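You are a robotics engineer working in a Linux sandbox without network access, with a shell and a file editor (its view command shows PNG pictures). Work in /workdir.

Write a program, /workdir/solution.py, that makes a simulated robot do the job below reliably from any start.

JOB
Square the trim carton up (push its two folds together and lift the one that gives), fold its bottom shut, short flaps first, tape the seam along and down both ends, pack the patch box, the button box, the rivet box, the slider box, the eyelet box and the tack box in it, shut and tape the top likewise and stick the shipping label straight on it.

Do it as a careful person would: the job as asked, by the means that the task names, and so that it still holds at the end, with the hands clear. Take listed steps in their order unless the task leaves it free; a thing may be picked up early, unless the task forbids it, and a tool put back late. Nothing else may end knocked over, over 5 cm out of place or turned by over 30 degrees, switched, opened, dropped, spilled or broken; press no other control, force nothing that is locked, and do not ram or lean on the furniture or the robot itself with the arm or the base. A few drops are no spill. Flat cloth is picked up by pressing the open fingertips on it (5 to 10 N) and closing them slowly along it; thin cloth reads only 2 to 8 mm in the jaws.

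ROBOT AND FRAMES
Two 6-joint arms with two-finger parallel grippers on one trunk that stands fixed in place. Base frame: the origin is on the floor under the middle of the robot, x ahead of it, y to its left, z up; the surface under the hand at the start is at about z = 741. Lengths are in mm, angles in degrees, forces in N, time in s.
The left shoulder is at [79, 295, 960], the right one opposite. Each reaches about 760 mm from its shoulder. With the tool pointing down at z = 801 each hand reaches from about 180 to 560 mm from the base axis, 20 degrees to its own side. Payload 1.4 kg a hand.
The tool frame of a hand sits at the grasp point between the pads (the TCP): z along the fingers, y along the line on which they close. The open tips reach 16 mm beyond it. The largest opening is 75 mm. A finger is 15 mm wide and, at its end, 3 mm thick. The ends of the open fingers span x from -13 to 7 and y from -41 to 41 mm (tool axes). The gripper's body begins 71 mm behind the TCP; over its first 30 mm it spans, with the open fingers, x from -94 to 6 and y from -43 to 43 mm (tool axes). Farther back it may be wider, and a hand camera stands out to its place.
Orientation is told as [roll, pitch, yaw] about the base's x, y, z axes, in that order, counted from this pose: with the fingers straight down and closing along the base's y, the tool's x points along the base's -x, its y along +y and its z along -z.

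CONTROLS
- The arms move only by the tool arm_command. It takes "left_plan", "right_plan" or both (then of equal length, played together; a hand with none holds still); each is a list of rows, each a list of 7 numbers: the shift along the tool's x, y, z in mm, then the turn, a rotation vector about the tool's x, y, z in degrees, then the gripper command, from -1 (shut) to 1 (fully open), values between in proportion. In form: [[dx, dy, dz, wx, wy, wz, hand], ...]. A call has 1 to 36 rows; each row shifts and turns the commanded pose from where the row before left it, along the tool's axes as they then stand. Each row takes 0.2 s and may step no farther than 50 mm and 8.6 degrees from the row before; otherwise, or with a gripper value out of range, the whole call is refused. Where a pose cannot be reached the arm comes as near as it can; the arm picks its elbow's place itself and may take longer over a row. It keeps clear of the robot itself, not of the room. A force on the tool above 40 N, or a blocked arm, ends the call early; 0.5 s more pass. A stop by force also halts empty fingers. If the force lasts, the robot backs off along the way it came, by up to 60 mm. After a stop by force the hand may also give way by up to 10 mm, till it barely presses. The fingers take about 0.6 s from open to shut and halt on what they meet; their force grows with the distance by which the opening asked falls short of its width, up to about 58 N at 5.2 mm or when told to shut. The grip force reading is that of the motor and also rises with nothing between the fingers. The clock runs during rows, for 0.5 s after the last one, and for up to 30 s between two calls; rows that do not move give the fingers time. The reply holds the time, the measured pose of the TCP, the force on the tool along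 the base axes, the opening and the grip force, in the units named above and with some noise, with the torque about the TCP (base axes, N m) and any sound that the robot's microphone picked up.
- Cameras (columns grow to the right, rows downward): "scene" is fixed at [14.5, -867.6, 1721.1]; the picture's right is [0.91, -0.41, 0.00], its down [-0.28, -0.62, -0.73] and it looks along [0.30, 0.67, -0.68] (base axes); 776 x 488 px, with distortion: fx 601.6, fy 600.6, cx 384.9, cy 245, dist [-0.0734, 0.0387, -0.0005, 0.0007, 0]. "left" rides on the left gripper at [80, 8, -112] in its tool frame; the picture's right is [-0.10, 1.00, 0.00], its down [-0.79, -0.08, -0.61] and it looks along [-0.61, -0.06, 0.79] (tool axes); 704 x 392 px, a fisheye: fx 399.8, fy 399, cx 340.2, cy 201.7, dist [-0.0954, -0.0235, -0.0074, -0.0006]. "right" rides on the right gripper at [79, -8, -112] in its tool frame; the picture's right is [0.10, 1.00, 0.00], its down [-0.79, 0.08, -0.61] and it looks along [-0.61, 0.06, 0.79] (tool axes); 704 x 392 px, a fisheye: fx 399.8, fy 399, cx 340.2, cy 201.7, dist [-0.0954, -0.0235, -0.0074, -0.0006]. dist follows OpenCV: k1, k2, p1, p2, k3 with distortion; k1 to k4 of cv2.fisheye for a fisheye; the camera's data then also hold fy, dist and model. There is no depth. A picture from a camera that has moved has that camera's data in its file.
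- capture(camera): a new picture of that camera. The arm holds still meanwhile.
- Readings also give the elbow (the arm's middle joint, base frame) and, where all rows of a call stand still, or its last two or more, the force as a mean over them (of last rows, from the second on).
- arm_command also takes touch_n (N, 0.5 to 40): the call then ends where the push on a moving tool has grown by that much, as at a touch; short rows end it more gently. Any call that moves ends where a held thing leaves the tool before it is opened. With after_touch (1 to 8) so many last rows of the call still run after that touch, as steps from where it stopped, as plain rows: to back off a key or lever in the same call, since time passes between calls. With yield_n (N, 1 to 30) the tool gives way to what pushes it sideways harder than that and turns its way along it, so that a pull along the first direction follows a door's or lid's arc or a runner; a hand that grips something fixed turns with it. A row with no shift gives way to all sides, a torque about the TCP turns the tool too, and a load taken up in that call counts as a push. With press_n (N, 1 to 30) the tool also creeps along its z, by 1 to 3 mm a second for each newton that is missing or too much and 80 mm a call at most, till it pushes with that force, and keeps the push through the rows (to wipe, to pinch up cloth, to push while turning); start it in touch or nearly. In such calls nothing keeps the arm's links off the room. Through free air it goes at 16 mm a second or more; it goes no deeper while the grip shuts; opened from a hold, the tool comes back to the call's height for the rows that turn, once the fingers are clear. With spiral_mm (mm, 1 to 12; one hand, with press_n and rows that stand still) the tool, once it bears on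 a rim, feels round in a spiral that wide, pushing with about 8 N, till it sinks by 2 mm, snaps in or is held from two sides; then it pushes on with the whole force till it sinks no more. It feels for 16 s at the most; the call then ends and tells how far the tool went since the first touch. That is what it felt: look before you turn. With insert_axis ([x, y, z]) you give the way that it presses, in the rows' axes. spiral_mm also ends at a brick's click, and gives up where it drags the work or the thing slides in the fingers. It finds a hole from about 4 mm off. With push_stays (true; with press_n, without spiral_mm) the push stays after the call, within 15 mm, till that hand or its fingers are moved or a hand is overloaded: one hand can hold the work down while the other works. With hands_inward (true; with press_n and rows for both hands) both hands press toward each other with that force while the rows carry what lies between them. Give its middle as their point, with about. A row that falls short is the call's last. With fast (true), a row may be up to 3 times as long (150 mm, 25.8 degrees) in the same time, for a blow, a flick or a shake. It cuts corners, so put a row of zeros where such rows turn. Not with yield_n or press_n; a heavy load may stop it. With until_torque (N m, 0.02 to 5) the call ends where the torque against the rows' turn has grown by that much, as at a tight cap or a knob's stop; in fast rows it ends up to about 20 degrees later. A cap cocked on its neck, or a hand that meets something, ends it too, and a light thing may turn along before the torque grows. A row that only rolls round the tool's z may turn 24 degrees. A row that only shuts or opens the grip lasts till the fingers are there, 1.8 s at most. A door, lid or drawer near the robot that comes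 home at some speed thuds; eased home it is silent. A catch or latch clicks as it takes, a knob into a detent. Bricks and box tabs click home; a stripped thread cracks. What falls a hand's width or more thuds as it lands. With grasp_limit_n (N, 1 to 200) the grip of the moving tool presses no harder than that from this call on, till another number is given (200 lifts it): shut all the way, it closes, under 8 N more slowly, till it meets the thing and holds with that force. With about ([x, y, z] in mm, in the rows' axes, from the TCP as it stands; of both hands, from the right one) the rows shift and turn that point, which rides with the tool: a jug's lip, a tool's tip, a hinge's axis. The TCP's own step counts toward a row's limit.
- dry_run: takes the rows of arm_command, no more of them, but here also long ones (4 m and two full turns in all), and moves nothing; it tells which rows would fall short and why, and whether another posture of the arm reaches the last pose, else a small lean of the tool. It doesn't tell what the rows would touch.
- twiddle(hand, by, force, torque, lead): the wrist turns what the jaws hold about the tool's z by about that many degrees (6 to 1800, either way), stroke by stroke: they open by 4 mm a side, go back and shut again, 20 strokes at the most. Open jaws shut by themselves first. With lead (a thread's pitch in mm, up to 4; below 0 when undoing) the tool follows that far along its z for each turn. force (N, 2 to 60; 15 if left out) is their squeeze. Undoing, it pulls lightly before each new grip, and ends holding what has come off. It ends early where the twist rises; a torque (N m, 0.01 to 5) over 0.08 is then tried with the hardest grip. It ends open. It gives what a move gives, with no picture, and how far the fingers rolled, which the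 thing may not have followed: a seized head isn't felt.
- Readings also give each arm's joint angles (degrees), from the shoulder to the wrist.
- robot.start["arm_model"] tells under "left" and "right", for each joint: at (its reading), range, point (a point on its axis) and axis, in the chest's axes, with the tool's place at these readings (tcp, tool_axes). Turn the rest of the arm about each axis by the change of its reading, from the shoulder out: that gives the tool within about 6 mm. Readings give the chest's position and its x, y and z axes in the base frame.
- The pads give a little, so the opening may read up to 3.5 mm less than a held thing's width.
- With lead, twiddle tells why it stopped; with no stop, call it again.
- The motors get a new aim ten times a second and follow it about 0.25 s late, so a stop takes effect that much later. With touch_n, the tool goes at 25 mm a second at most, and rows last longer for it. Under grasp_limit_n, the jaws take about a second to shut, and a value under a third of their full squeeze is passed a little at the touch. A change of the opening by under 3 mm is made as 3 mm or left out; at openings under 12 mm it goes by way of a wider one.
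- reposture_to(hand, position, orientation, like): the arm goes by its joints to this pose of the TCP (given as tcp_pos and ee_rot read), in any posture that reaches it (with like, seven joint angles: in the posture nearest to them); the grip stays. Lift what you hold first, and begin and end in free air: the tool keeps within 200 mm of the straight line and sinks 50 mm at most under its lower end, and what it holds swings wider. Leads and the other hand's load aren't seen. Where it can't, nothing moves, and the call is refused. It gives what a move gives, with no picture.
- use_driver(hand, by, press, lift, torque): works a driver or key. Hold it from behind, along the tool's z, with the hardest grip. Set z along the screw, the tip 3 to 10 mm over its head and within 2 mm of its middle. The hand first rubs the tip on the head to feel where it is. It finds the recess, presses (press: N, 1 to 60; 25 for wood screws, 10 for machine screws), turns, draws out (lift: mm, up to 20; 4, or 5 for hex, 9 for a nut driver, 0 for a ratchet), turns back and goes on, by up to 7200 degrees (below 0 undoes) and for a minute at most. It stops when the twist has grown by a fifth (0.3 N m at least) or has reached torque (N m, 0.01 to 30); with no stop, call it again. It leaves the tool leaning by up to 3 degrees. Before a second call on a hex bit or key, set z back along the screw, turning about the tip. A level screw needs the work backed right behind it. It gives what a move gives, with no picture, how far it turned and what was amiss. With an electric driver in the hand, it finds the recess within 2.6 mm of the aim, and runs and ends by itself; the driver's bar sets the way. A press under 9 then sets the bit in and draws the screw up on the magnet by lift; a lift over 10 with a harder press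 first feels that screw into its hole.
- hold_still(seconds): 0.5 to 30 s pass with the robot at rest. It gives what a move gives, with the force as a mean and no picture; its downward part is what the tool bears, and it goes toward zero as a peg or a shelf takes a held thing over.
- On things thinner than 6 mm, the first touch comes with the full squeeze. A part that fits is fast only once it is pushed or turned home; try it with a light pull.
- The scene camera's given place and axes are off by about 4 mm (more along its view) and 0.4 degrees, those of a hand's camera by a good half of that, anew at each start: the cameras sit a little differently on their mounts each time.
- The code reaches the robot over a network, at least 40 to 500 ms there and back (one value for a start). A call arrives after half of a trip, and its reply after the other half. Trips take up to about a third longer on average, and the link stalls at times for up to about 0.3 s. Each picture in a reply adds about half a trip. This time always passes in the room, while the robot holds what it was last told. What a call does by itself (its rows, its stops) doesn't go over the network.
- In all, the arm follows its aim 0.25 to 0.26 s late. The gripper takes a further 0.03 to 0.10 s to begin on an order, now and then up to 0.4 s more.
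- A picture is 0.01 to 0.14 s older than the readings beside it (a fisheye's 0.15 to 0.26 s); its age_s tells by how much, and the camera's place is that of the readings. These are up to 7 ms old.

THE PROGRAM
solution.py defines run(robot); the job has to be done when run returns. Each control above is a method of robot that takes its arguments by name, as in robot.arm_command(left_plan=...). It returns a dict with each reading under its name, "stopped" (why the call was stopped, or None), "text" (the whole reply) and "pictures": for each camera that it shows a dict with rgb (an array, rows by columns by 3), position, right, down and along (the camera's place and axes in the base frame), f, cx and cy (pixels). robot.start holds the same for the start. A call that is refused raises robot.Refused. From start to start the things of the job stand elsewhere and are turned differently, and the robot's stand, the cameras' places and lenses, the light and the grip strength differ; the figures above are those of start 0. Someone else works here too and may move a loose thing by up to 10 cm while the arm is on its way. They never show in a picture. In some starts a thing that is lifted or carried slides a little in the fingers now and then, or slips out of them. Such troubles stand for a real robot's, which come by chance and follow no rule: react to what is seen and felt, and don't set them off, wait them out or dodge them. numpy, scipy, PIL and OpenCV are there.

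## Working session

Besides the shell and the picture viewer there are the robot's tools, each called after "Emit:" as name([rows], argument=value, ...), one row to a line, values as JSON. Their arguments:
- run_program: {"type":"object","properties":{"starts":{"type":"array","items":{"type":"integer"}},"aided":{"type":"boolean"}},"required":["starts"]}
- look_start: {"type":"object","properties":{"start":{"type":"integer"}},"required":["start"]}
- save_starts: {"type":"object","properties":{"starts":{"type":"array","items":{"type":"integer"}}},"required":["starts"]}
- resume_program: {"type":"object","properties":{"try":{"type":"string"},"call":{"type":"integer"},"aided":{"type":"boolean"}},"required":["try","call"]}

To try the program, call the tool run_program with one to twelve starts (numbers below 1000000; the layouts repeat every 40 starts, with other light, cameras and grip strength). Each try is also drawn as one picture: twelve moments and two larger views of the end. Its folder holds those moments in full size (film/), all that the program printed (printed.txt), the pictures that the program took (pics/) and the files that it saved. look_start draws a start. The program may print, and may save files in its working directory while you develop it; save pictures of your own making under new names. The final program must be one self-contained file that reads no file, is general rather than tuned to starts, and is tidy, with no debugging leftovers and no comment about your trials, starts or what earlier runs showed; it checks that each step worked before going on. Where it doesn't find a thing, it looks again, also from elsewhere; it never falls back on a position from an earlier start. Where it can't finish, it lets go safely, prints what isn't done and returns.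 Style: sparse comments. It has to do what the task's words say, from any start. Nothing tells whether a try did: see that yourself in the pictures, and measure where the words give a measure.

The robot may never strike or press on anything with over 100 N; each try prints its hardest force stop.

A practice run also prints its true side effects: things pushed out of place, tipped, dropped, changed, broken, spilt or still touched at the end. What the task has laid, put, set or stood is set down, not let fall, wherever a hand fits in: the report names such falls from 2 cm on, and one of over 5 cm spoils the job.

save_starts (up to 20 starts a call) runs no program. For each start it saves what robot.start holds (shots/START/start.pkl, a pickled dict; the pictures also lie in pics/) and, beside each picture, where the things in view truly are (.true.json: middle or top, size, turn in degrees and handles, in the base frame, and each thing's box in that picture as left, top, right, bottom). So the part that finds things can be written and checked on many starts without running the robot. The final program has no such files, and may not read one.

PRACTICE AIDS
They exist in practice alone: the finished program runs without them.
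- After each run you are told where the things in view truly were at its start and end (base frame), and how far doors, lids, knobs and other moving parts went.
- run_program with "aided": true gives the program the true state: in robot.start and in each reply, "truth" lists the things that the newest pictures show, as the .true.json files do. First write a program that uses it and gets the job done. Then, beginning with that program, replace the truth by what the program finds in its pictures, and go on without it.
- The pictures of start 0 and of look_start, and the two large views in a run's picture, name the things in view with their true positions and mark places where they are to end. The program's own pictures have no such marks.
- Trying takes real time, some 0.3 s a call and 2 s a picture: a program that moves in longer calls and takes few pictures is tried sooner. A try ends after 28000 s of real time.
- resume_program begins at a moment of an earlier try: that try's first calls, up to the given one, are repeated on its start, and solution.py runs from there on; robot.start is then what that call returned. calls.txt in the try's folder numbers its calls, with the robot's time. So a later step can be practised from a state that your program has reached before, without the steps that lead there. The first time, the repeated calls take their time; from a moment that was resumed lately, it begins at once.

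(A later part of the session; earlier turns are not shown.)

Emit:
run_program(starts=[0,1,3,5,7,18], aided=true)

```text
start 0: the program ran to its end; ended at 406 s after 262 calls; force stops 0; side effects: tc gun is still touched; tc carton right bottom is still touched; picture: runs/058_start0/film.png
truly, at the start (base frame, mm): trim carton middle [466.0, -51.0, 743.0], turned -84.0 degrees; patch box middle [420.0, 376.0, 758.0], turned -73.0 degrees; trim carton inside top [422.0, -55.0, 829.0], turned -84.0 degrees; button box middle [430.0, 225.0, 757.0], turned -72.0 degrees; rivet box middle [296.0, 271.0, 755.0], turned 54.0 degrees; slider box middle [338.0, 183.0, 755.0], turned -52.0 degrees; eyelet box middle [531.0, 209.0, 754.0], turned -103.0 degrees; tack box middle [624.0, 232.0, 754.0], turned -42.0 degrees; shipping label middle [613.0, -339.0, 815.0], turned -113.0 degrees; trim carton left bottom flap middle [373.0, -25.0, 750.0], turned to 0.0 degrees (shut 90.0, open 0.0); trim carton front bottom flap middle [373.0, -60.0, 743.0], turned to 0.0 degrees (shut 90.0, open 0.0); trim carton left wall middle [463.0, -16.0, 750.0], turned to 2.0 degrees (shut 90.0, open 0.0); trim carton back bottom flap middle [391.0, -229.0, 753.0], turned to 0.0 degrees (shut 90.0, open 0.0); trim carton right bottom flap middle [398.0, -264.0, 746.0], turned to -0.0 degrees (shut 90.0, open 0.0); trim carton back wall middle [484.0, -219.0, 753.0], turned to 178.0 degrees (shut 90.0, open 0.0); trim carton left top flap middle [552.0, -6.0, 750.0], turned to 0.0 degrees (shut 90.0, open 0.0)
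truly, at the end (base frame, mm): trim carton middle [306.0, 41.0, 884.0], turned -42.0 degrees; trim carton inside top [366.0, 103.0, 928.0], turned -42.0 degrees; slider box middle [514.0, 318.0, 755.0], turned -90.0 degrees; eyelet box middle [353.0, 301.0, 754.0], turned 60.0 degrees; shipping label middle [613.0, -339.0, 815.0], turned -113.0 degrees; trim carton right bottom flap middle [425.0, 51.0, 929.0], turned to 86.6 degrees (shut 90.0, open 0.0); trim carton front bottom flap middle [312.0, 40.0, 977.0], turned to 5.8 degrees (shut 90.0, open 0.0); red tape gun middle [494.0, -1.0, 1017.0], turned -105.0 degrees; trim carton left bottom flap middle [308.0, 155.0, 938.0], turned to 85.3 degrees (shut 90.0, open 0.0); trim carton back bottom flap middle [410.0, 147.0, 969.0], turned to 35.7 degrees (shut 90.0, open 0.0); trim carton right wall middle [455.0, 23.0, 877.0], turned to 89.4 degrees (shut 90.0, open 0.0); trim carton back wall middle [423.0, 169.0, 884.0], turned to 90.6 degrees (shut 90.0, open 0.0); trim carton front top flap middle [302.0, 44.0, 790.0], turned to 0.0 degrees (shut 90.0, open 0.0); trim carton left wall middle [274.0, 186.0, 891.0], turned to 89.4 degrees (shut 90.0, open 0.0); trim carton right top flap middle [451.0, 27.0, 787.0], turned to -0.0 degrees (shut 90.0, open 0.0); trim carton back top flap middle [419.0, 172.0, 790.0], turned to 1.0 degrees (shut 90.0, open 0.0)
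truly, parts that move: trim carton left bottom flap turns from 90 (shut) to 0 (open) degrees: 0 at the start, 0 to 161 on the way, 85.3 at the end; trim carton front bottom flap turns from 90 (shut) to 0 (open) degrees: 0 at the start, -3.5 to 23 on the way, 5.8 at the end; trim carton left wall turns from 90 (shut) to 0 (open) degrees: 2 at the start, 2 to 135 on the way, 89.4 at the end; trim carton back bottom flap turns from 90 (shut) to 0 (open) degrees: 0 at the start, -3.4 to 73.9 on the way, 35.7 at the end; trim carton right bottom flap turns from 90 (shut) to 0 (open) degrees: -0 at the start, -0 to 158.5 on the way, 86.6 at the end; trim carton back wall turns from 90 (shut) to 0 (open) degrees: 178 at the start, 45 to 178 on the way, 90.6 at the end; trim carton left top flap turns from 90 (shut) to 0 (open) degrees: 0 at the start, 0 to 0 on the way, -0 at the end; trim carton right wall turns from 90 (shut) to 0 (open) degrees: 2 at the start, 2 to 135 on the way, 89.4 at the end

start 1: the program ran to its end; ended at 172 s after 103 calls; force stops 0; side effects: none; picture: runs/058_start1/film.png
truly, at the start (base frame, mm): trim carton middle [342.0, -19.0, 743.0], turned -97.0 degrees; patch box middle [456.0, 438.0, 758.0], turned -52.0 degrees; trim carton inside top [298.0, -14.0, 829.0], turned -97.0 degrees; button box middle [512.0, 243.0, 757.0], turned -115.0 degrees; rivet box middle [247.0, 388.0, 755.0], turned -45.0 degrees; slider box middle [533.0, 341.0, 755.0], turned -175.0 degrees; eyelet box middle [378.0, 281.0, 754.0], turned -123.0 degrees; tack box middle [584.0, -9.0, 754.0], turned 135.0 degrees; shipping label middle [567.0, -272.0, 815.0], turned -91.0 degrees; trim carton front bottom flap middle [249.0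, -8.0, 743.0], turned to 0.0 degrees (shut 90.0, open 0.0); trim carton left bottom flap middle [257.0, 26.0, 750.0], turned to 0.0 degrees (shut 90.0, open 0.0); trim carton back bottom flap middle [229.0, -177.0, 753.0], turned to 0.0 degrees (shut 90.0, open 0.0); trim carton left wall middle [347.0, 16.0, 750.0], turned to 2.0 degrees (shut 90.0, open 0.0); trim carton back wall middle [322.0, -188.0, 753.0], turned to 178.0 degrees (shut 90.0, open 0.0); trim carton front top flap middle [436.0, -30.0, 743.0], turned to 0.0 degrees (shut 90.0, open 0.0); trim carton left top flap middle [436.0, 5.0, 750.0], turned to 0.0 degrees (shut 90.0, open 0.0)
truly, at the end (base frame, mm): trim carton middle [339.0, -28.0, 743.0], turned -97.0 degrees; patch box middle [456.0, 438.0, 758.0], turned -52.0 degrees; trim carton inside top [295.0, -23.0, 829.0], turned -97.0 degrees; button box middle [371.0, 502.0, 757.0], turned 120.0 degrees; rivet box middle [247.0, 388.0, 755.0], turned -45.0 degrees; slider box middle [533.0, 341.0, 755.0], turned -175.0 degrees; eyelet box middle [432.0, 340.0, 754.0], turned 165.0 degrees; tack box middle [352.0, 401.0, 754.0], turned -91.0 degrees; shipping label middle [567.0, -272.0, 815.0], turned -91.0 degrees; trim carton back wall middle [319.0, -197.0, 753.0], turned to 178.0 degrees (shut 90.0, open 0.0); trim carton back bottom flap middle [226.0, -186.0, 753.0], turned to 0.0 degrees (shut 90.0, open 0.0); trim carton back top flap middle [412.0, -208.0, 753.0], turned to 0.0 degrees (shut 90.0, open 0.0); trim carton left bottom flap middle [254.0, 18.0, 750.0], turned to 0.0 degrees (shut 90.0, open 0.0); trim carton front bottom flap middle [246.0, -17.0, 743.0], turned to 0.0 degrees (shut 90.0, open 0.0); trim carton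 left wall middle [343.0, 7.0, 750.0], turned to 2.0 degrees (shut 90.0, open 0.0); trim carton front top flap middle [432.0, -39.0, 743.0], turned to 0.0 degrees (shut 90.0, open 0.0)
truly, parts that move: trim carton front bottom flap turns from 90 (shut) to 0 (open) degrees: 0 at the start, 0 to 0 on the way, 0 at the end; trim carton left bottom flap turns from 90 (shut) to 0 (open) degrees: 0 at the start, 0 to 0 on the way, 0 at the end; trim carton back bottom flap turns from 90 (shut) to 0 (open) degrees: 0 at the start, 0 to 0 on the way, 0 at the end; trim carton left wall turns from 90 (shut) to 0 (open) degrees: 2 at the start, 2 to 2 on the way, 2 at the end; trim carton back wall turns from 90 (shut) to 0 (open) degrees: 178 at the start, 178 to 178 on the way, 178 at the end; trim carton front top flap turns from 90 (shut) to 0 (open) degrees: 0 at the start, 0 to 0 on the way, 0 at the end; trim carton left top flap turns from 90 (shut) to 0 (open) degrees: 0 at the start, 0 to 0 on the way, 0 at the end; trim carton back top flap turns from 90 (shut) to 0 (open) degrees: 0 at the start, 0 to 0 on the way, 0 at the end

start 3: the program ran to its end; ended at 192 s after 102 calls; force stops 0; side effects: none; picture: runs/058_start3/film.png
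truly, at the start (base frame, mm): trim carton middle [462.0, -82.0, 743.0], turned -87.0 degrees; patch box middle [710.0, 221.0, 758.0], turned -60.0 degrees; trim carton inside top [417.0, -84.0, 829.0], turned -87.0 degrees; button box middle [416.0, 364.0, 757.0], turned 39.0 degrees; rivet box middle [369.0, 121.0, 755.0], turned -10.0 degrees; slider box middle [369.0, 206.0, 755.0], turned -163.0 degrees; eyelet box middle [551.0, 203.0, 754.0], turned 8.0 degrees; tack box middle [584.0, 285.0, 754.0], turned -96.0 degrees; shipping label middle [643.0, -463.0, 815.0], turned -63.0 degrees; trim carton front bottom flap middle [368.0, -87.0, 743.0], turned to 0.0 degrees (shut 90.0, open 0.0); trim carton left bottom flap middle [370.0, -52.0, 750.0], turned to 0.0 degrees (shut 90.0, open 0.0); trim carton back bottom flap middle [377.0, -257.0, 753.0], turned to 0.0 degrees (shut 90.0, open 0.0); trim carton left wall middle [460.0, -47.0, 750.0], turned to 2.0 degrees (shut 90.0, open 0.0); trim carton back wall middle [471.0, -252.0, 753.0], turned to 178.0 degrees (shut 90.0, open 0.0); trim carton left top flap middle [550.0, -42.0, 750.0], turned to 0.0 degrees (shut 90.0, open 0.0); trim carton front top flap middle [556.0, -77.0, 743.0], turned to 0.0 degrees (shut 90.0, open 0.0)
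truly, at the end (base frame, mm): trim carton middle [459.0, -59.0, 743.0], turned -88.0 degrees; patch box middle [710.0, 221.0, 758.0], turned -60.0 degrees; trim carton inside top [414.0, -61.0, 829.0], turned -88.0 degrees; button box middle [416.0, 364.0, 757.0], turned 39.0 degrees; rivet box middle [330.0, 422.0, 755.0], turned -30.0 degrees; slider box middle [514.0, 401.0, 755.0], turned -75.0 degrees; eyelet box middle [490.0, 300.0, 754.0], turned 105.0 degrees; tack box middle [584.0, 285.0, 754.0], turned -96.0 degrees; shipping label middle [643.0, -463.0, 815.0], turned -63.0 degrees; trim carton left wall middle [457.0, -24.0, 750.0], turned to 2.0 degrees (shut 90.0, open 0.0); trim carton front bottom flap middle [365.0, -62.0, 743.0], turned to 0.0 degrees (shut 90.0, open 0.0); trim carton left bottom flap middle [368.0, -27.0, 750.0], turned to 0.0 degrees (shut 90.0, open 0.0); trim carton front top flap middle [552.0, -56.0, 743.0], turned to -0.0 degrees (shut 90.0, open 0.0); trim carton left top flap middle [547.0, -21.0, 750.0], turned to 0.0 degrees (shut 90.0, open 0.0); trim carton back wall middle [464.0, -229.0, 753.0], turned to 178.0 degrees (shut 90.0, open 0.0); trim carton back bottom flap middle [371.0, -232.0, 753.0], turned to 0.0 degrees (shut 90.0, open 0.0)
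truly, parts that move: trim carton front bottom flap turns from 90 (shut) to 0 (open) degrees: 0 at the start, 0 to 0 on the way, 0 at the end; trim carton left bottom flap turns from 90 (shut) to 0 (open) degrees: 0 at the start, 0 to 0 on the way, 0 at the end; trim carton back bottom flap turns from 90 (shut) to 0 (open) degrees: 0 at the start, 0 to 0 on the way, 0 at the end; trim carton left wall turns from 90 (shut) to 0 (open) degrees: 2 at the start, 2 to 2 on the way, 2 at the end; trim carton back wall turns from 90 (shut) to 0 (open) degrees: 178 at the start, 178 to 178 on the way, 178 at the end; trim carton left top flap turns from 90 (shut) to 0 (open) degrees: 0 at the start, 0 to 0 on the way, 0 at the end; trim carton front top flap turns from 90 (shut) to 0 (open) degrees: 0 at the start, 0 to 0 on the way, -0 at the end; trim carton back top flap turns from 90 (shut) to 0 (open) degrees: 0 at the start, 0 to 0 on the way, 0 at the end

start 5: the program ran to its end; ended at 174 s after 111 calls; force stops 1, the hardest at 42 N; side effects: none; picture: runs/058_start5/film.png
truly, at the start (base frame, mm): trim carton middle [466.0, 71.0, 743.0], turned -88.0 degrees; patch box middle [614.0, 432.0, 758.0], turned -42.0 degrees; trim carton inside top [421.0, 69.0, 829.0], turned -88.0 degrees; button box middle [502.0, 502.0, 757.0], turned -113.0 degrees; rivet box middle [321.0, 325.0, 755.0], turned 88.0 degrees; slider box middle [412.0, 406.0, 755.0], turned 147.0 degrees; eyelet box middle [521.0, 358.0, 754.0], turned -137.0 degrees; tack box middle [708.0, 171.0, 754.0], turned 140.0 degrees; shipping label middle [582.0, -309.0, 815.0], turned -83.0 degrees; trim carton back bottom flap middle [378.0, -102.0, 753.0],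 turned to 0.0 degrees (shut 90.0, open 0.0); trim carton front bottom flap middle [372.0, 68.0, 743.0], turned to 0.0 degrees (shut 90.0, open 0.0); trim carton left bottom flap middle [375.0, 103.0, 750.0], turned to 0.0 degrees (shut 90.0, open 0.0); trim carton back wall middle [472.0, -99.0, 753.0], turned to 178.0 degrees (shut 90.0, open 0.0); trim carton left wall middle [465.0, 106.0, 750.0], turned to 2.0 degrees (shut 90.0, open 0.0); trim carton back top flap middle [565.0, -96.0, 753.0], turned to 0.0 degrees (shut 90.0, open 0.0); trim carton front top flap middle [560.0, 74.0, 743.0], turned to 0.0 degrees (shut 90.0, open 0.0)
truly, at the end (base frame, mm): trim carton middle [396.0, 137.0, 743.0], turned -87.0 degrees; patch box middle [614.0, 432.0, 758.0], turned -42.0 degrees; trim carton inside top [352.0, 135.0, 829.0], turned -87.0 degrees; button box middle [502.0, 502.0, 757.0], turned -113.0 degrees; rivet box middle [321.0, 332.0, 755.0], turned 90.0 degrees; slider box middle [412.0, 406.0, 755.0], turned 147.0 degrees; eyelet box middle [521.0, 358.0, 754.0], turned -137.0 degrees; tack box middle [369.0, 504.0, 754.0], turned -150.0 degrees; shipping label middle [582.0, -309.0, 815.0], turned -83.0 degrees; trim carton right bottom flap middle [317.0, -72.0, 747.0], turned to 0.2 degrees (shut 90.0, open 0.0); trim carton back bottom flap middle [311.0, -37.0, 755.0], turned to 0.1 degrees (shut 90.0, open 0.0); trim carton left bottom flap middle [305.0, 167.0, 751.0], turned to 0.1 degrees (shut 90.0, open 0.0); trim carton front bottom flap middle [303.0, 132.0, 743.0], turned to 0.3 degrees (shut 90.0, open 0.0); trim carton right wall middle [407.0, -68.0, 747.0], turned to 3.0 degrees (shut 90.0, open 0.0); trim carton back wall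 middle [405.0, -33.0, 755.0], turned to 177.0 degrees (shut 90.0, open 0.0); trim carton left wall middle [395.0, 172.0, 751.0], turned to 3.0 degrees (shut 90.0, open 0.0)
truly, parts that move: trim carton back bottom flap turns from 90 (shut) to 0 (open) degrees: 0 at the start, 0 to 0.1 on the way, 0.1 at the end; trim carton front bottom flap turns from 90 (shut) to 0 (open) degrees: 0 at the start, 0 to 0.8 on the way, 0.3 at the end; trim carton left bottom flap turns from 90 (shut) to 0 (open) degrees: 0 at the start, 0 to 0.1 on the way, 0.1 at the end; trim carton back wall turns from 90 (shut) to 0 (open) degrees: 178 at the start, 132.1 to 178 on the way, 177 at the end; trim carton left wall turns from 90 (shut) to 0 (open) degrees: 2 at the start, 2 to 47.9 on the way, 3 at the end; trim carton back top flap turns from 90 (shut) to 0 (open) degrees: 0 at the start, 0 to 0.4 on the way, 0.4 at the end; trim carton front top flap turns from 90 (shut) to 0 (open) degrees: 0 at the start, 0 to 0.1 on the way, 0.1 at the end; trim carton left top flap turns from 90 (shut) to 0 (open) degrees: 0 at the start, -0.4 to 0 on the way, -0.4 at the end

start 7: the program ran to its end; ended at 260 s after 147 calls; force stops 2, the hardest at 53 N; side effects: none; picture: runs/058_start7/film.png
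truly, at the start (base frame, mm): trim carton middle [406.0, -35.0, 743.0], turned -93.0 degrees; patch box middle [633.0, 15.0, 759.0], turned -124.0 degrees; trim carton inside top [361.0, -33.0, 829.0], turned -93.0 degrees; button box middle [359.0, 185.0, 757.0], turned 148.0 degrees; rivet box middle [633.0, 206.0, 755.0], turned -108.0 degrees; slider box middle [594.0, 301.0, 755.0], turned -48.0 degrees; eyelet box middle [635.0, -131.0, 754.0], turned 81.0 degrees; tack box middle [361.0, 346.0, 754.0], turned 72.0 degrees; shipping label middle [516.0, -414.0, 815.0], turned -85.0 degrees; trim carton front bottom flap middle [312.0, -30.0, 743.0], turned to 0.0 degrees (shut 90.0, open 0.0); trim carton left bottom flap middle [318.0, 5.0, 750.0], turned to 0.0 degrees (shut 90.0, open 0.0); trim carton left wall middle [408.0, 1.0, 750.0], turned to 2.0 degrees (shut 90.0, open 0.0); trim carton back bottom flap middle [305.0, -200.0, 753.0], turned to 0.0 degrees (shut 90.0, open 0.0); trim carton back wall middle [398.0, -204.0, 753.0], turned to 178.0 degrees (shut 90.0, open 0.0); trim carton right bottom flap middle [307.0, -235.0, 746.0], turned to -0.0 degrees (shut 90.0, open 0.0); trim carton right wall middle [397.0, -240.0, 746.0], turned to 2.0 degrees (shut 90.0, open 0.0)
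truly, at the end (base frame, mm): trim carton middle [379.0, 131.0, 743.0], turned -90.0 degrees; patch box middle [473.0, 364.0, 758.0], turned 105.0 degrees; trim carton inside top [334.0, 131.0, 829.0], turned -90.0 degrees; rivet box middle [311.0, 461.0, 755.0], turned 15.0 degrees; slider box middle [594.0, 301.0, 755.0], turned -48.0 degrees; eyelet box middle [512.0, 464.0, 754.0], turned -60.0 degrees; tack box middle [361.0, 346.0, 754.0], turned 72.0 degrees; shipping label middle [516.0, -414.0, 815.0], turned -85.0 degrees; trim carton left bottom flap middle [289.0, 166.0, 749.0], turned to 0.2 degrees (shut 90.0, open 0.0); trim carton front bottom flap middle [285.0, 130.0, 743.0], turned to 0.1 degrees (shut 90.0, open 0.0); trim carton left wall middle [379.0, 166.0, 750.0], turned to 2.0 degrees (shut 90.0, open 0.0); trim carton right bottom flap middle [290.0, -75.0, 746.0], turned to -0.0 degrees (shut 90.0, open 0.0); trim carton back bottom flap middle [286.0, -40.0, 752.0], turned to 0.2 degrees (shut 90.0, open 0.0); trim carton right wall middle [380.0, -74.0, 746.0], turned to 2.0 degrees (shut 90.0, open 0.0); trim carton back wall middle [380.0, -39.0, 753.0], turned to 178.0 degrees (shut 90.0, open 0.0); trim carton left top flap middle [469.0, 167.0, 750.0], turned to -0.3 degrees (shut 90.0, open 0.0)
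truly, parts that move: trim carton front bottom flap turns from 90 (shut) to 0 (open) degrees: 0 at the start, 0 to 0.1 on the way, 0.1 at the end; trim carton left bottom flap turns from 90 (shut) to 0 (open) degrees: 0 at the start, 0 to 0.2 on the way, 0.2 at the end; trim carton left wall turns from 90 (shut) to 0 (open) degrees: 2 at the start, 2 to 4 on the way, 2 at the end; trim carton back bottom flap turns from 90 (shut) to 0 (open) degrees: 0 at the start, 0 to 0.2 on the way, 0.2 at the end; trim carton back wall turns from 90 (shut) to 0 (open) degrees: 178 at the start, 176 to 178 on the way, 178 at the end; trim carton right bottom flap turns from 90 (shut) to 0 (open) degrees: -0 at the start, -0 to -0 on the way, -0 at the end; trim carton right wall turns from 90 (shut) to 0 (open) degrees: 2 at the start, 2 to 4 on the way, 2 at the end; trim carton front top flap turns from 90 (shut) to 0 (open) degrees: 0 at the start, 0 to 0 on the way, 0 at the end

start 18: the program ran to its end; ended at 182 s after 117 calls; force stops 0; side effects: none; picture: runs/058_start18/film.png
truly, at the start (base frame, mm): trim carton middle [313.0, 43.0, 743.0], turned -87.0 degrees; patch box middle [592.0, 93.0, 758.0], turned -125.0 degrees; trim carton inside top [268.0, 41.0, 829.0], turned -87.0 degrees; button box middle [339.0, 318.0, 757.0], turned 113.0 degrees; rivet box middle [425.0, 262.0, 755.0], turned 68.0 degrees; slider box middle [246.0, 385.0, 755.0], turned -112.0 degrees; eyelet box middle [523.0, 315.0, 754.0], turned -140.0 degrees; tack box middle [605.0, 199.0, 754.0], turned 75.0 degrees; shipping label middle [516.0, -362.0, 815.0], turned -82.0 degrees; trim carton back bottom flap middle [227.0, -132.0, 753.0], turned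 to 0.0 degrees (shut 90.0, open 0.0); trim carton back wall middle [321.0, -127.0, 753.0], turned to 178.0 degrees (shut 90.0, open 0.0); trim carton front bottom flap middle [219.0, 38.0, 743.0], turned to 0.0 degrees (shut 90.0, open 0.0); trim carton left bottom flap middle [221.0, 73.0, 750.0], turned to 0.0 degrees (shut 90.0, open 0.0); trim carton left wall middle [311.0, 78.0, 750.0], turned to 2.0 degrees (shut 90.0, open 0.0); trim carton back top flap middle [415.0, -123.0, 753.0], turned to 0.0 degrees (shut 90.0, open 0.0); trim carton front top flap middle [407.0, 47.0, 743.0], turned to 0.0 degrees (shut 90.0, open 0.0)
truly, at the end (base frame, mm): trim carton middle [370.0, 42.0, 743.0], turned -88.0 degrees; patch box middle [394.0, 483.0, 758.0], turned -89.0 degrees; trim carton inside top [325.0, 41.0, 829.0], turned -88.0 degrees; button box middle [339.0, 318.0, 757.0], turned 113.0 degrees; rivet box middle [434.0, 381.0, 755.0], turned 15.0 degrees; slider box middle [246.0, 385.0, 755.0], turned -112.0 degrees; eyelet box middle [523.0, 315.0, 754.0], turned -140.0 degrees; tack box middle [293.0, 521.0, 754.0], turned 60.0 degrees; shipping label middle [516.0, -362.0, 815.0], turned -82.0 degrees; trim carton back bottom flap middle [281.0, -130.0, 753.0], turned to 0.0 degrees (shut 90.0, open 0.0); trim carton left bottom flap middle [279.0, 75.0, 750.0], turned to 0.0 degrees (shut 90.0, open 0.0); trim carton back wall middle [375.0, -127.0, 753.0], turned to 178.0 degrees (shut 90.0, open 0.0); trim carton left wall middle [368.0, 78.0, 750.0], turned to 2.0 degrees (shut 90.0, open 0.0); trim carton front bottom flap middle [276.0, 39.0, 743.0], turned to 0.0 degrees (shut 90.0, open 0.0); trim carton left top flap middle [458.0,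 81.0, 750.0], turned to 0.0 degrees (shut 90.0, open 0.0); trim carton back top flap middle [469.0, -124.0, 753.0], turned to 0.0 degrees (shut 90.0, open 0.0)
truly, parts that move: trim carton back bottom flap turns from 90 (shut) to 0 (open) degrees: 0 at the start, 0 to 0 on the way, 0 at the end; trim carton back wall turns from 90 (shut) to 0 (open) degrees: 178 at the start, 178 to 178 on the way, 178 at the end; trim carton front bottom flap turns from 90 (shut) to 0 (open) degrees: 0 at the start, 0 to 0 on the way, 0 at the end; trim carton left bottom flap turns from 90 (shut) to 0 (open) degrees: 0 at the start, 0 to 0 on the way, 0 at the end; trim carton left wall turns from 90 (shut) to 0 (open) degrees: 2 at the start, 2 to 2 on the way, 2 at the end; trim carton back top flap turns from 90 (shut) to 0 (open) degrees: 0 at the start, 0 to 0 on the way, 0 at the end; trim carton front top flap turns from 90 (shut) to 0 (open) degrees: 0 at the start, 0 to 0 on the way, 0 at the end; trim carton left top flap turns from 90 (shut) to 0 (open) degrees: 0 at the start, 0 to 0 on the way, 0 at the end
```

```bash
cd /workdir && cat > lg.sh <<'E'
#!/bin/bash
# lg.sh run start from-regex [to-regex]
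sed -n "/$3/,/${4:-zzzz}/p" /workdir/runs/$1_start$2/log.txt | sed 's/ fl 0,0,0,0|0,0,0,0//' | cut -c1-${W:-150}
E
chmod +x lg.sh; for s in 0 1 7; do echo "--- $s"; ./lg.sh 058 $s "== 1" "== 2"; done; grep -h FAILED runs/058*/log.txt
```

```text
--- 0
== 1 make room for the carton: call 108, t=179 (real 114)
#111 both 0 | l u-267 h0 F 1,-2 | r u193 h1 F 0,-1  >C 410,-102,749 yaw 2 up 0,-100,-2 sh 2
#113 both 3 | l u-266 h-1 F 9,-8 | r u162 h0 F -1,0  >C 409,-97,748 yaw 2 up 0,-100,0 sh 2
#115 both 8 | l u-260 h-1 F 11,-5 | r u150 h50 F -3,3  >C 406,-85,768 yaw 1 up -9,-100,0 sh 2
#117 both 12 | l u-262 h-1 F 15,-5 | r u151 h54 F -7,1  >C 405,-85,770 yaw 1 up -10,-99,0 sh 2
#119 both 15 | l u-263 h0 F 17,-4 | r u151 h56 F -10,0  >C 405,-84,771 yaw 1 up -10,-100,0 sh 3
#121 both 18 | l u-264 h-1 F 20,-4 | r u146 h58 F -12,0  >C 405,-81,773 yaw 1 up 1,-100,0 sh 19
#123 both 21 | l u-265 h0 F 23,-4 | r u146 h61 F -15,-1  >C 405,-81,774 yaw 1 up 0,-100,0 sh 20
#125 both 24 | l u-266 h0 F 25,-4 | r u146 h64 F -18,-2  >C 405,-80,775 yaw 1 up 1,-100,0 sh 21
#127 both 27 | l u-267 h0 F 28,-4 | r u146 h68 F -21,-4  >C 405,-80,778 yaw 1 up 1,-100,0 sh 23
#129 both 30 | l u-268 h0 F 30,-4 | r u145 h73 F -24,-6  >C 405,-79,780 yaw 1 up 1,-100,0 sh 24
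#131 both 33 | l u-269 h0 F 33,-4 | r u144 h77 F -27,-7  >C 405,-78,782 yaw 1 up 1,-100,0 sh 26
#133 both 36 | l u-271 h0 F 36,-4 | r u138 h89 F -30,-12  >C 405,-74,788 yaw 1 up 1,-100,0 sh 30
#133 did not give
#135 both 8 | l u-260 h-1 F 11,-5 | r u138 h77 F -8,-3  >C 406,-78,782 yaw 1 up 0,-100,0 sh 26
#137 both 8 | l u-260 h-1 F 10,-6 | r u123 h102 F -9,-2  >C 406,-70,795 yaw 1 up 1,-100,0 sh 36
#139 both 6 | l u-259 h-1 F 9,-6 | r u94 h132 F -8,-6  >C 406,-55,811 yaw 1 up 1,-100,0 sh 50
#141 both 4 | l u-259 h-1 F 8,-6 | r u56 h156 F -8,-9  >C 405,-36,822 yaw 1 up 0,-100,0 sh 66
#143 both 4 | l u-259 h-1 F 7,-6 | r u1 h170 F -5,-11  >C 405,-9,830 yaw 1 up 1,-100,0 sh 85
#145 both 3 | l u-259 h-1 F 7,-6 | r u-41 h170 F -1,-10  >C 405,12,830 yaw 1 up 1,-100,0 sh 100
#147 both 3 | l u-259 h-1 F 6,-6 | r u-67 h164 F 0,-9  >C 405,25,827 yaw 1 up 1,-100,0 sh 109
#149 alone | l u-355 h63 F 0,0 | r u-72 h162 F 1,-13  >C 403,26,824 yaw 2 up 0,-100,0 sh 110
#151 over | l u-355 h63 F 0,0 | r u-99 h123 F 0,-18  >C 401,21,804 yaw 2 up -1,-100,0 sh 135
   #156 C 405,-77,830 yaw 3 up 0,-100,0 sh 88  off -2,-61,0 1
== 2 square the carton up: call 156, t=227 (real 74)
--- 1
== 1 make room for the carton: call 70, t=129 (real 69)
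#73 both 0 | l u-268 h1 F 2,-3 | r u195 h1 F 0,-2  >C 332,-104,749 yaw -7 up -1,-100,-1 sh 2
#75 both 3 | l u-264 h0 F 10,-9 | r u163 h0 F 0,1  >C 333,-101,749 yaw -7 up -1,-100,-1 sh 2
#77 both 8 | l u-238 h1 F 2,0 | r u137 h57 F 0,2  >C 330,-107,749 yaw -7 up -1,-100,-1 sh 2
#79 both 12 | l u-227 h9 F 1,0 | r u121 h65 F 0,0  >C 329,-113,749 yaw -7 up -1,-100,-1 sh 2
#81 both 8 | l u-229 h6 F 0,-2 | r u98 h78 F 0,1  >C 329,-113,749 yaw -7 up -1,-100,-1 sh 2
#83 both 8 | l u-233 h1 F 0,-1 | r u77 h105 F 0,2  >C 329,-113,749 yaw -7 up -1,-100,-1 sh 2
#85 both 6 | l u-233 h0 F -1,-1 | r u50 h127 F 0,2  >C 329,-113,749 yaw -7 up -1,-100,0 sh 2
#87 both 4 | l u-233 h1 F -2,-1 | r u20 h143 F 0,0  >C 329,-113,749 yaw -7 up -1,-100,0 sh 2
#89 both 4 | l u-234 h0 F -2,-2 | r u-10 h148 F 0,0  >C 329,-113,749 yaw -7 up -1,-100,0 sh 2
#91 both 3 | l u-234 h0 F -3,-2 | r u-33 h145 F 0,0  >C 329,-113,749 yaw -7 up -1,-100,0 sh 2
#93 both 3 | l u-235 h0 F -2,-2 | r u-51 h139 F 0,0  >C 329,-113,749 yaw -7 up -1,-100,0 sh 2
#95 alone | l u-352 h67 F -1,1 | r u-37 h127 F 0,-1  >C 329,-113,749 yaw -7 up -1,-100,0 sh 2
#97 over | l u-352 h67 F -1,1 | r u-66 h74 F 0,-1  >C 329,-113,749 yaw -7 up -1,-100,0 sh 2
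   #102 C 329,-113,749 yaw -7 up -1,-100,1 sh 2  off -14,-95,-81 -0
== 2 square the carton up: call 102, t=171 (real 43)
--- 7
== 1 make room for the carton: call 112, t=213 (real 138)
#115 both 0 | l u-271 h-1 F 2,-2 | r u195 h1 F 0,-2  >C 402,-119,749 yaw -3 up 0,-100,-1 sh 2
#117 both 3 | l u-261 h-1 F 7,-6 | r u163 h0 F -1,0  >C 402,-116,749 yaw -3 up 0,-100,-1 sh 2
#119 both 8 | l u-255 h-1 F 8,-3 | r u155 h50 F -4,2  >C 399,-105,771 yaw -4 up -11,-99,-1 sh 2
#121 both 12 | l u-255 h-1 F 11,-3 | r u154 h54 F -8,1  >C 400,-106,775 yaw -4 up -12,-99,-1 sh 2
#123 both 15 | l u-235 h1 F 6,0 | r u115 h64 F -3,0  >C 391,-117,809 yaw -3 up -28,-96,0 sh 2
#125 both 8 | l u-237 h-2 F 2,-1 | r u111 h74 F -3,0  >C 392,-109,814 yaw -2 up -32,-95,0 sh 2
#127 both 8 | l u-242 h-2 F 4,-3 | r u100 h100 F -4,-1  >C 394,-99,828 yaw -2 up -39,-92,0 sh 2
#129 both 6 | l u-245 h-2 F 4,-4 | r u88 h127 F -7,-3  >C 394,-89,842 yaw -2 up -46,-89,0 sh 2
#131 both 4 | l u-249 h-2 F 4,-5 | r u79 h148 F -10,-7  >C 396,-78,854 yaw -2 up -51,-86,0 sh 2
#133 both 4 | l u-254 h-2 F 6,-6 | r u73 h163 F -13,-12  >C 397,-69,861 yaw -2 up -55,-84,0 sh 4
#135 both 3 | l u-255 h-3 F 6,-6 | r u68 h175 F -16,-19  >C 397,-64,867 yaw -2 up -58,-82,0 sh 4
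#137 both 3 | l u-256 h-2 F 6,-6 | r u69 h180 F -18,-23  >C 398,-61,870 yaw -2 up -60,-80,0 sh 2
#139 alone | l u-354 h65 F 0,0 | r u48 h173 F -13,-24  >C 401,-43,866 yaw -1 up -58,-81,0 sh 2
  STOP #140 stopped in row 4 (right hand): the force on the tool passed its limit at 53 N (the readings are from after the stop); the commanded pose i
#141 over | l u-353 h65 F -1,0 | r u37 h177 F 0,0  >C 400,-42,867 yaw -1 up -59,-81,0 sh 2
  STOP #143 stopped in row 9 (right hand): the force on the tool passed its limit at 40 N (the readings are from after the stop); the commanded pose i
   #146 C 380,46,748 yaw 0 up 0,-100,-1 sh 2  off -27,79,-82 3
== 2 square the carton up: call 146, t=259 (real 61)
FAILED #261 Failed('a pose is out of reach') tape:1151>roll:1133>gun:1129>bend:353
FAILED #102 Failed('no free way for the arm') stand_on_its_top:990>bring:983>carry:968>travel:473>travel:477
FAILED #116 Failed('no free way for the arm') stand_on_its_top:990>bring:983>carry:968>travel:473>travel:477
FAILED #101 Failed('a pose is out of reach') square_up:948>finger:921>bend:353
FAILED #110 Failed('no free way for the arm') stand_on_its_top:990>bring:983>carry:968>travel:473>travel:477
FAILED #146 Failed('no free way for the arm') stand_on_its_top:990>bring:983>carry:968>travel:473>travel:477
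```

```bash
cd /workdir && for s in 3 5 18; do echo "--- $s"; W=110 ./lg.sh 058 $s "== 1" "== 2" | head -13; done; ./lg.sh 058 0 "== 2"
```

```text
--- 3
== 1 make room for the carton: call 73, t=147 (real 66)
#76 both 0 | l u-270 h-1 F 1,-2 | r u196 h1 F 0,-2  >C 466,-167,749 yaw 3 up -1,-100,-1 sh 2
#78 both 3 | l u-276 h-3 F 12,-8 | r u188 h-1 F -4,0  >C 466,-167,749 yaw 3 up -1,-100,-1 sh 2
#80 both 8 | l u-278 h-2 F 16,-7 | r u123 h52 F 0,2  >C 462,-145,749 yaw 2 up -1,-100,-1 sh 2
#82 both 12 | l u-280 h-2 F 20,-7 | r u101 h61 F 0,0  >C 462,-145,749 yaw 2 up -1,-100,-1 sh 2
#84 both 8 | l u-279 h-2 F 17,-8 | r u82 h71 F 0,1  >C 462,-145,749 yaw 2 up -1,-100,-1 sh 2
#86 both 8 | l u-278 h-2 F 16,-8 | r u63 h95 F 0,2  >C 462,-145,749 yaw 2 up -1,-100,-1 sh 2
#88 both 6 | l u-277 h-3 F 14,-8 | r u41 h118 F 0,2  >C 461,-145,749 yaw 2 up -1,-100,0 sh 2
#90 both 4 | l u-276 h-3 F 13,-8 | r u14 h131 F 0,2  >C 461,-145,749 yaw 2 up -1,-100,0 sh 2
#92 both 4 | l u-277 h-3 F 13,-9 | r u-15 h138 F 0,1  >C 461,-145,749 yaw 2 up -1,-100,0 sh 2
#94 both 3 | l u-276 h-3 F 12,-9 | r u-37 h137 F 0,0  >C 461,-145,749 yaw 2 up -1,-100,0 sh 2
#96 both 3 | l u-276 h-3 F 12,-9 | r u-56 h137 F 0,-1  >C 461,-145,749 yaw 2 up -1,-100,0 sh 2
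#98 alone | l u-352 h66 F -1,0 | r u-42 h127 F 0,-2  >C 462,-145,749 yaw 2 up -1,-100,1 sh 2
--- 5
== 1 make room for the carton: call 70, t=121 (real 58)
#73 both 0 | l u-264 h2 F 0,-2 | r u193 h0 F 0,-1  >C 394,-88,749 yaw -0 up -1,-100,-1 sh 2
#75 both 3 | l u-265 h0 F 9,-8 | r u161 h0 F 0,0  >C 393,-83,749 yaw -1 up -1,-100,-1 sh 2
#77 both 8 | l u-255 h0 F 9,-3 | r u155 h52 F -4,2  >C 393,-75,773 yaw -1 up -12,-99,-1 sh 2
#79 both 12 | l u-256 h0 F 12,-3 | r u155 h54 F -8,1  >C 392,-75,773 yaw -1 up -12,-99,-1 sh 2
#81 both 15 | l u-257 h0 F 15,-3 | r u156 h55 F -11,1  >C 392,-75,774 yaw -1 up -13,-99,-1 sh 2
#83 both 18 | l u-258 h0 F 17,-3 | r u156 h55 F -14,1  >C 391,-75,774 yaw -1 up -13,-99,-1 sh 2
#85 both 21 | l u-260 h0 F 20,-3 | r u157 h56 F -16,0  >C 391,-75,775 yaw -1 up -14,-99,-1 sh 2
#87 both 24 | l u-235 h3 F 13,1 | r u106 h75 F -10,-3  >C 384,-73,808 yaw -1 up 2,-100,0 sh 47
#89 both 8 | l u-236 h0 F 2,-1 | r u92 h91 F -1,-8  >C 388,-66,814 yaw 0 up -7,-100,0 sh 41 fl 0,0,1,0|0,0,0,0
#91 both 8 | l u-238 h0 F 2,-2 | r u77 h114 F -1,-6  >C 389,-57,825 yaw 0 up -12,-99,0 sh 45 fl 0,0,1,0|0,0,0,
#93 both 6 | l u-239 h0 F 1,-2 | r u65 h138 F -4,-9  >C 389,-48,839 yaw 0 up -19,-98,0 sh 47 fl 0,0,1,0|0,0,0,
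#95 both 4 | l u-240 h-1 F 0,-3 | r u54 h160 F -7,-14  >C 390,-40,851 yaw -0 up -26,-97,0 sh 47 fl 0,0,1,0|0,0
--- 18
== 1 make room for the carton: call 84, t=140 (real 75)
#87 both 0 | l u-268 h4 F 3,-4 | r u196 h3 F 0,-3  >C 374,-57,749 yaw 2 up -1,-100,1 sh 2
#89 both 3 | l u-264 h0 F 11,-9 | r u162 h2 F -1,-1  >C 374,-51,749 yaw 2 up -1,-100,1 sh 2
#91 both 8 | l u-265 h0 F 15,-8 | r u132 h56 F 0,2  >C 372,-43,749 yaw 2 up -1,-100,1 sh 2
#93 both 12 | l u-266 h0 F 19,-8 | r u114 h63 F 0,0  >C 372,-43,749 yaw 2 up -1,-100,1 sh 2
#95 both 8 | l u-265 h0 F 15,-8 | r u91 h76 F 0,1  >C 372,-43,749 yaw 2 up -1,-100,1 sh 2
#97 both 8 | l u-265 h0 F 14,-8 | r u71 h101 F 0,2  >C 372,-43,749 yaw 2 up -1,-100,1 sh 2
#99 both 6 | l u-264 h0 F 13,-9 | r u47 h122 F 0,1  >C 372,-43,749 yaw 2 up -1,-100,0 sh 2
#101 both 4 | l u-264 h0 F 12,-9 | r u17 h141 F 0,0  >C 372,-43,749 yaw 2 up -1,-100,0 sh 2
#103 both 4 | l u-264 h0 F 11,-9 | r u-13 h148 F 0,0  >C 372,-43,749 yaw 2 up -1,-100,0 sh 2
#105 both 3 | l u-264 h0 F 11,-9 | r u-36 h145 F 0,-1  >C 372,-43,749 yaw 2 up -1,-100,0 sh 2
#107 both 3 | l u-264 h0 F 11,-9 | r u-52 h139 F 0,-1  >C 372,-43,749 yaw 2 up -1,-100,0 sh 2
#109 alone | l u-352 h66 F -1,1 | r u-40 h124 F 0,-1  >C 372,-43,749 yaw 2 up -1,-100,0 sh 2
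== 2 square the carton up: call 156, t=227 (real 74)
#156 clamp [21. 19.] ((-1, 50), (-1, 55))
#159 carry | l 411,78,853 F -2,-7,3 | r 420,-176,865 F 4,12,-3
#160 carry | l 438,109,844 F -1,-8,1 | r 440,-146,840 F 1,10,-1
   #164 C 437,-18,830 yaw 0 up 0,-100,0 sh 86  off 7,-3,-1 0
#164 clamp [11. 11.] ((-1, 65), (-1, 65))
#167 carry | l 398,111,918 F 0,-8,2 | r 408,-141,923 F -1,8,1
#168 carry | l 380,116,888 F 0,-10,-1 | r 386,-135,893 F -1,10,-2
   #172 C 376,-10,877 yaw 3 up 0,0,100 sh 85  off -4,0,1 3
== 3 stand it bottom up: call 172, t=268 (real 34)
#172 regrip at [ 354.7 -475.3  769. ] 45
   gun 378,-513,769 -6.0 0 0,0,0
#180 gun w 21.8
   gun 353,-479,769 45.0 0 -2,-4,0
== 4 get the tape gun ready: call 186, t=288 (real 18)
#188 fold 0 extra 0.0 0.8
#189 fold 15 extra 0.9 2.4
#190 fold 30 extra 2.5 2.1
#191 fold 45 extra 2.7 1.6
#192 fold 60 extra 3.7 2.4
#193 fold 75 extra 2.1 0.9
#194 fold 90 extra 0.0 0.7
#195 fold 105 extra 0.0 0.0
#196 fold 120 extra 0.0 0.0
#197 fold 135 extra 0.0 0.0
#198 fold 146 extra 0.0 0.0
   #202 C 373,-10,877 yaw 2 up 0,0,100 sh 88 fl -1,85,-1,84|0,0,0,0  off -3,0,0 -1
== 5 fold the short bottom flaps: call 202, t=312 (real 21)
   #212 C 402,-30,877 yaw 50 up 0,0,100 sh 88 fl -1,85,0,84|0,0,0,0  off -3,3,1 0
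#214 fold 0 extra 0.8 0.3
#215 fold 7 extra 1.6 1.5
#216 fold 15 extra 3.4 2.4
#217 fold 22 extra 5.5 4.5
#218 fold 30 extra 6.7 6.9
#219 fold 37 extra 6.9 7.2
#220 fold 45 extra 6.8 9.9
#221 fold 52 extra 5.8 8.8
#222 fold 60 extra 4.7 6.2
#223 fold 67 extra 1.9 3.0
#224 fold 75 extra 0.9 1.2
#225 fold 82 extra 1.5 1.5
#226 fold 90 extra 1.7 3.0
   #230 C 444,10,877 yaw 48 up 0,0,100 sh 89 fl 37,85,8,87|0,0,0,0  off 42,41,0 -2
== 6 fold the long bottom flaps: call 230, t=351 (real 38)
   gun 353,-479,769 45.0 0 0,0,0
#238 gun w 21.8
#243 over the seam at -138,1,25 F 0,1,1 w 21.8  >C 403,71,877 yaw 49 up 0,0,100 sh 90 fl 36,121,6,87|0,0,0,0
#245 roll (-155, -50, -3) at -153,2,-58 F 0,1,1 w 21.8
#246 roll (-138, -50, -3, 2) at -104,7,-55 F 0,2,2 w 21.8
#247 roll (-136, -50, -3, 5) at -54,20,-50 F 0,1,1 w 21.8
#248 roll (-136, -30, -3, 5, 1) at -53,3,-14 F 1,0,-1 w 21.8
#249 roll (-136, -12, -2, 5, 1) at -51,-1,7 F 1,0,-2 w 21.8
#250 roll (-136, -6, -1, 1.5, 1) at -103,-14,1 F 0,1,1 w 21.8
#251 roll (-135, 10, 1, 1, 0) at -116,-7,8 F 0,1,1 w 21.8
#252 roll (-122, 13, 3, 1, -2) at -99,11,-3 F 0,1,1 w 21.8
#253 roll (-110, 12, 4, 1, -7) at -73,41,-33 F 0,0,-1 w 21.8
#254 roll (-80, 12, 6, 1, -8) at -44,33,-39 F 0,0,-2 w 21.8
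#255 roll (-45, 12, 7, 1, -9) at -20,29,-53 F 1,0,-1 w 21.8
#256 roll (-10, 12, 8, 1, -9) at -11,13,-56 F 2,0,-1 w 21.8
#258 roll (30, 12, 15, 1, -7) at -46,22,-56 F 1,-2,-2 w 21.8
#259 roll (65, 12, 24, 1, -7) at -79,33,-55 F -1,-6,-10 w 21.8
#260 roll (95, 12, 33, 1, -6) at -102,43,-54 F -4,-11,-19 w 21.8
#261 roll (115, 12, 40, 1, -6) at -114,48,-51 F -7,-13,-23 w 21.8
FAILED #261 Failed('a pose is out of reach') tape:1151>roll:1133>gun:1129>bend:353
```

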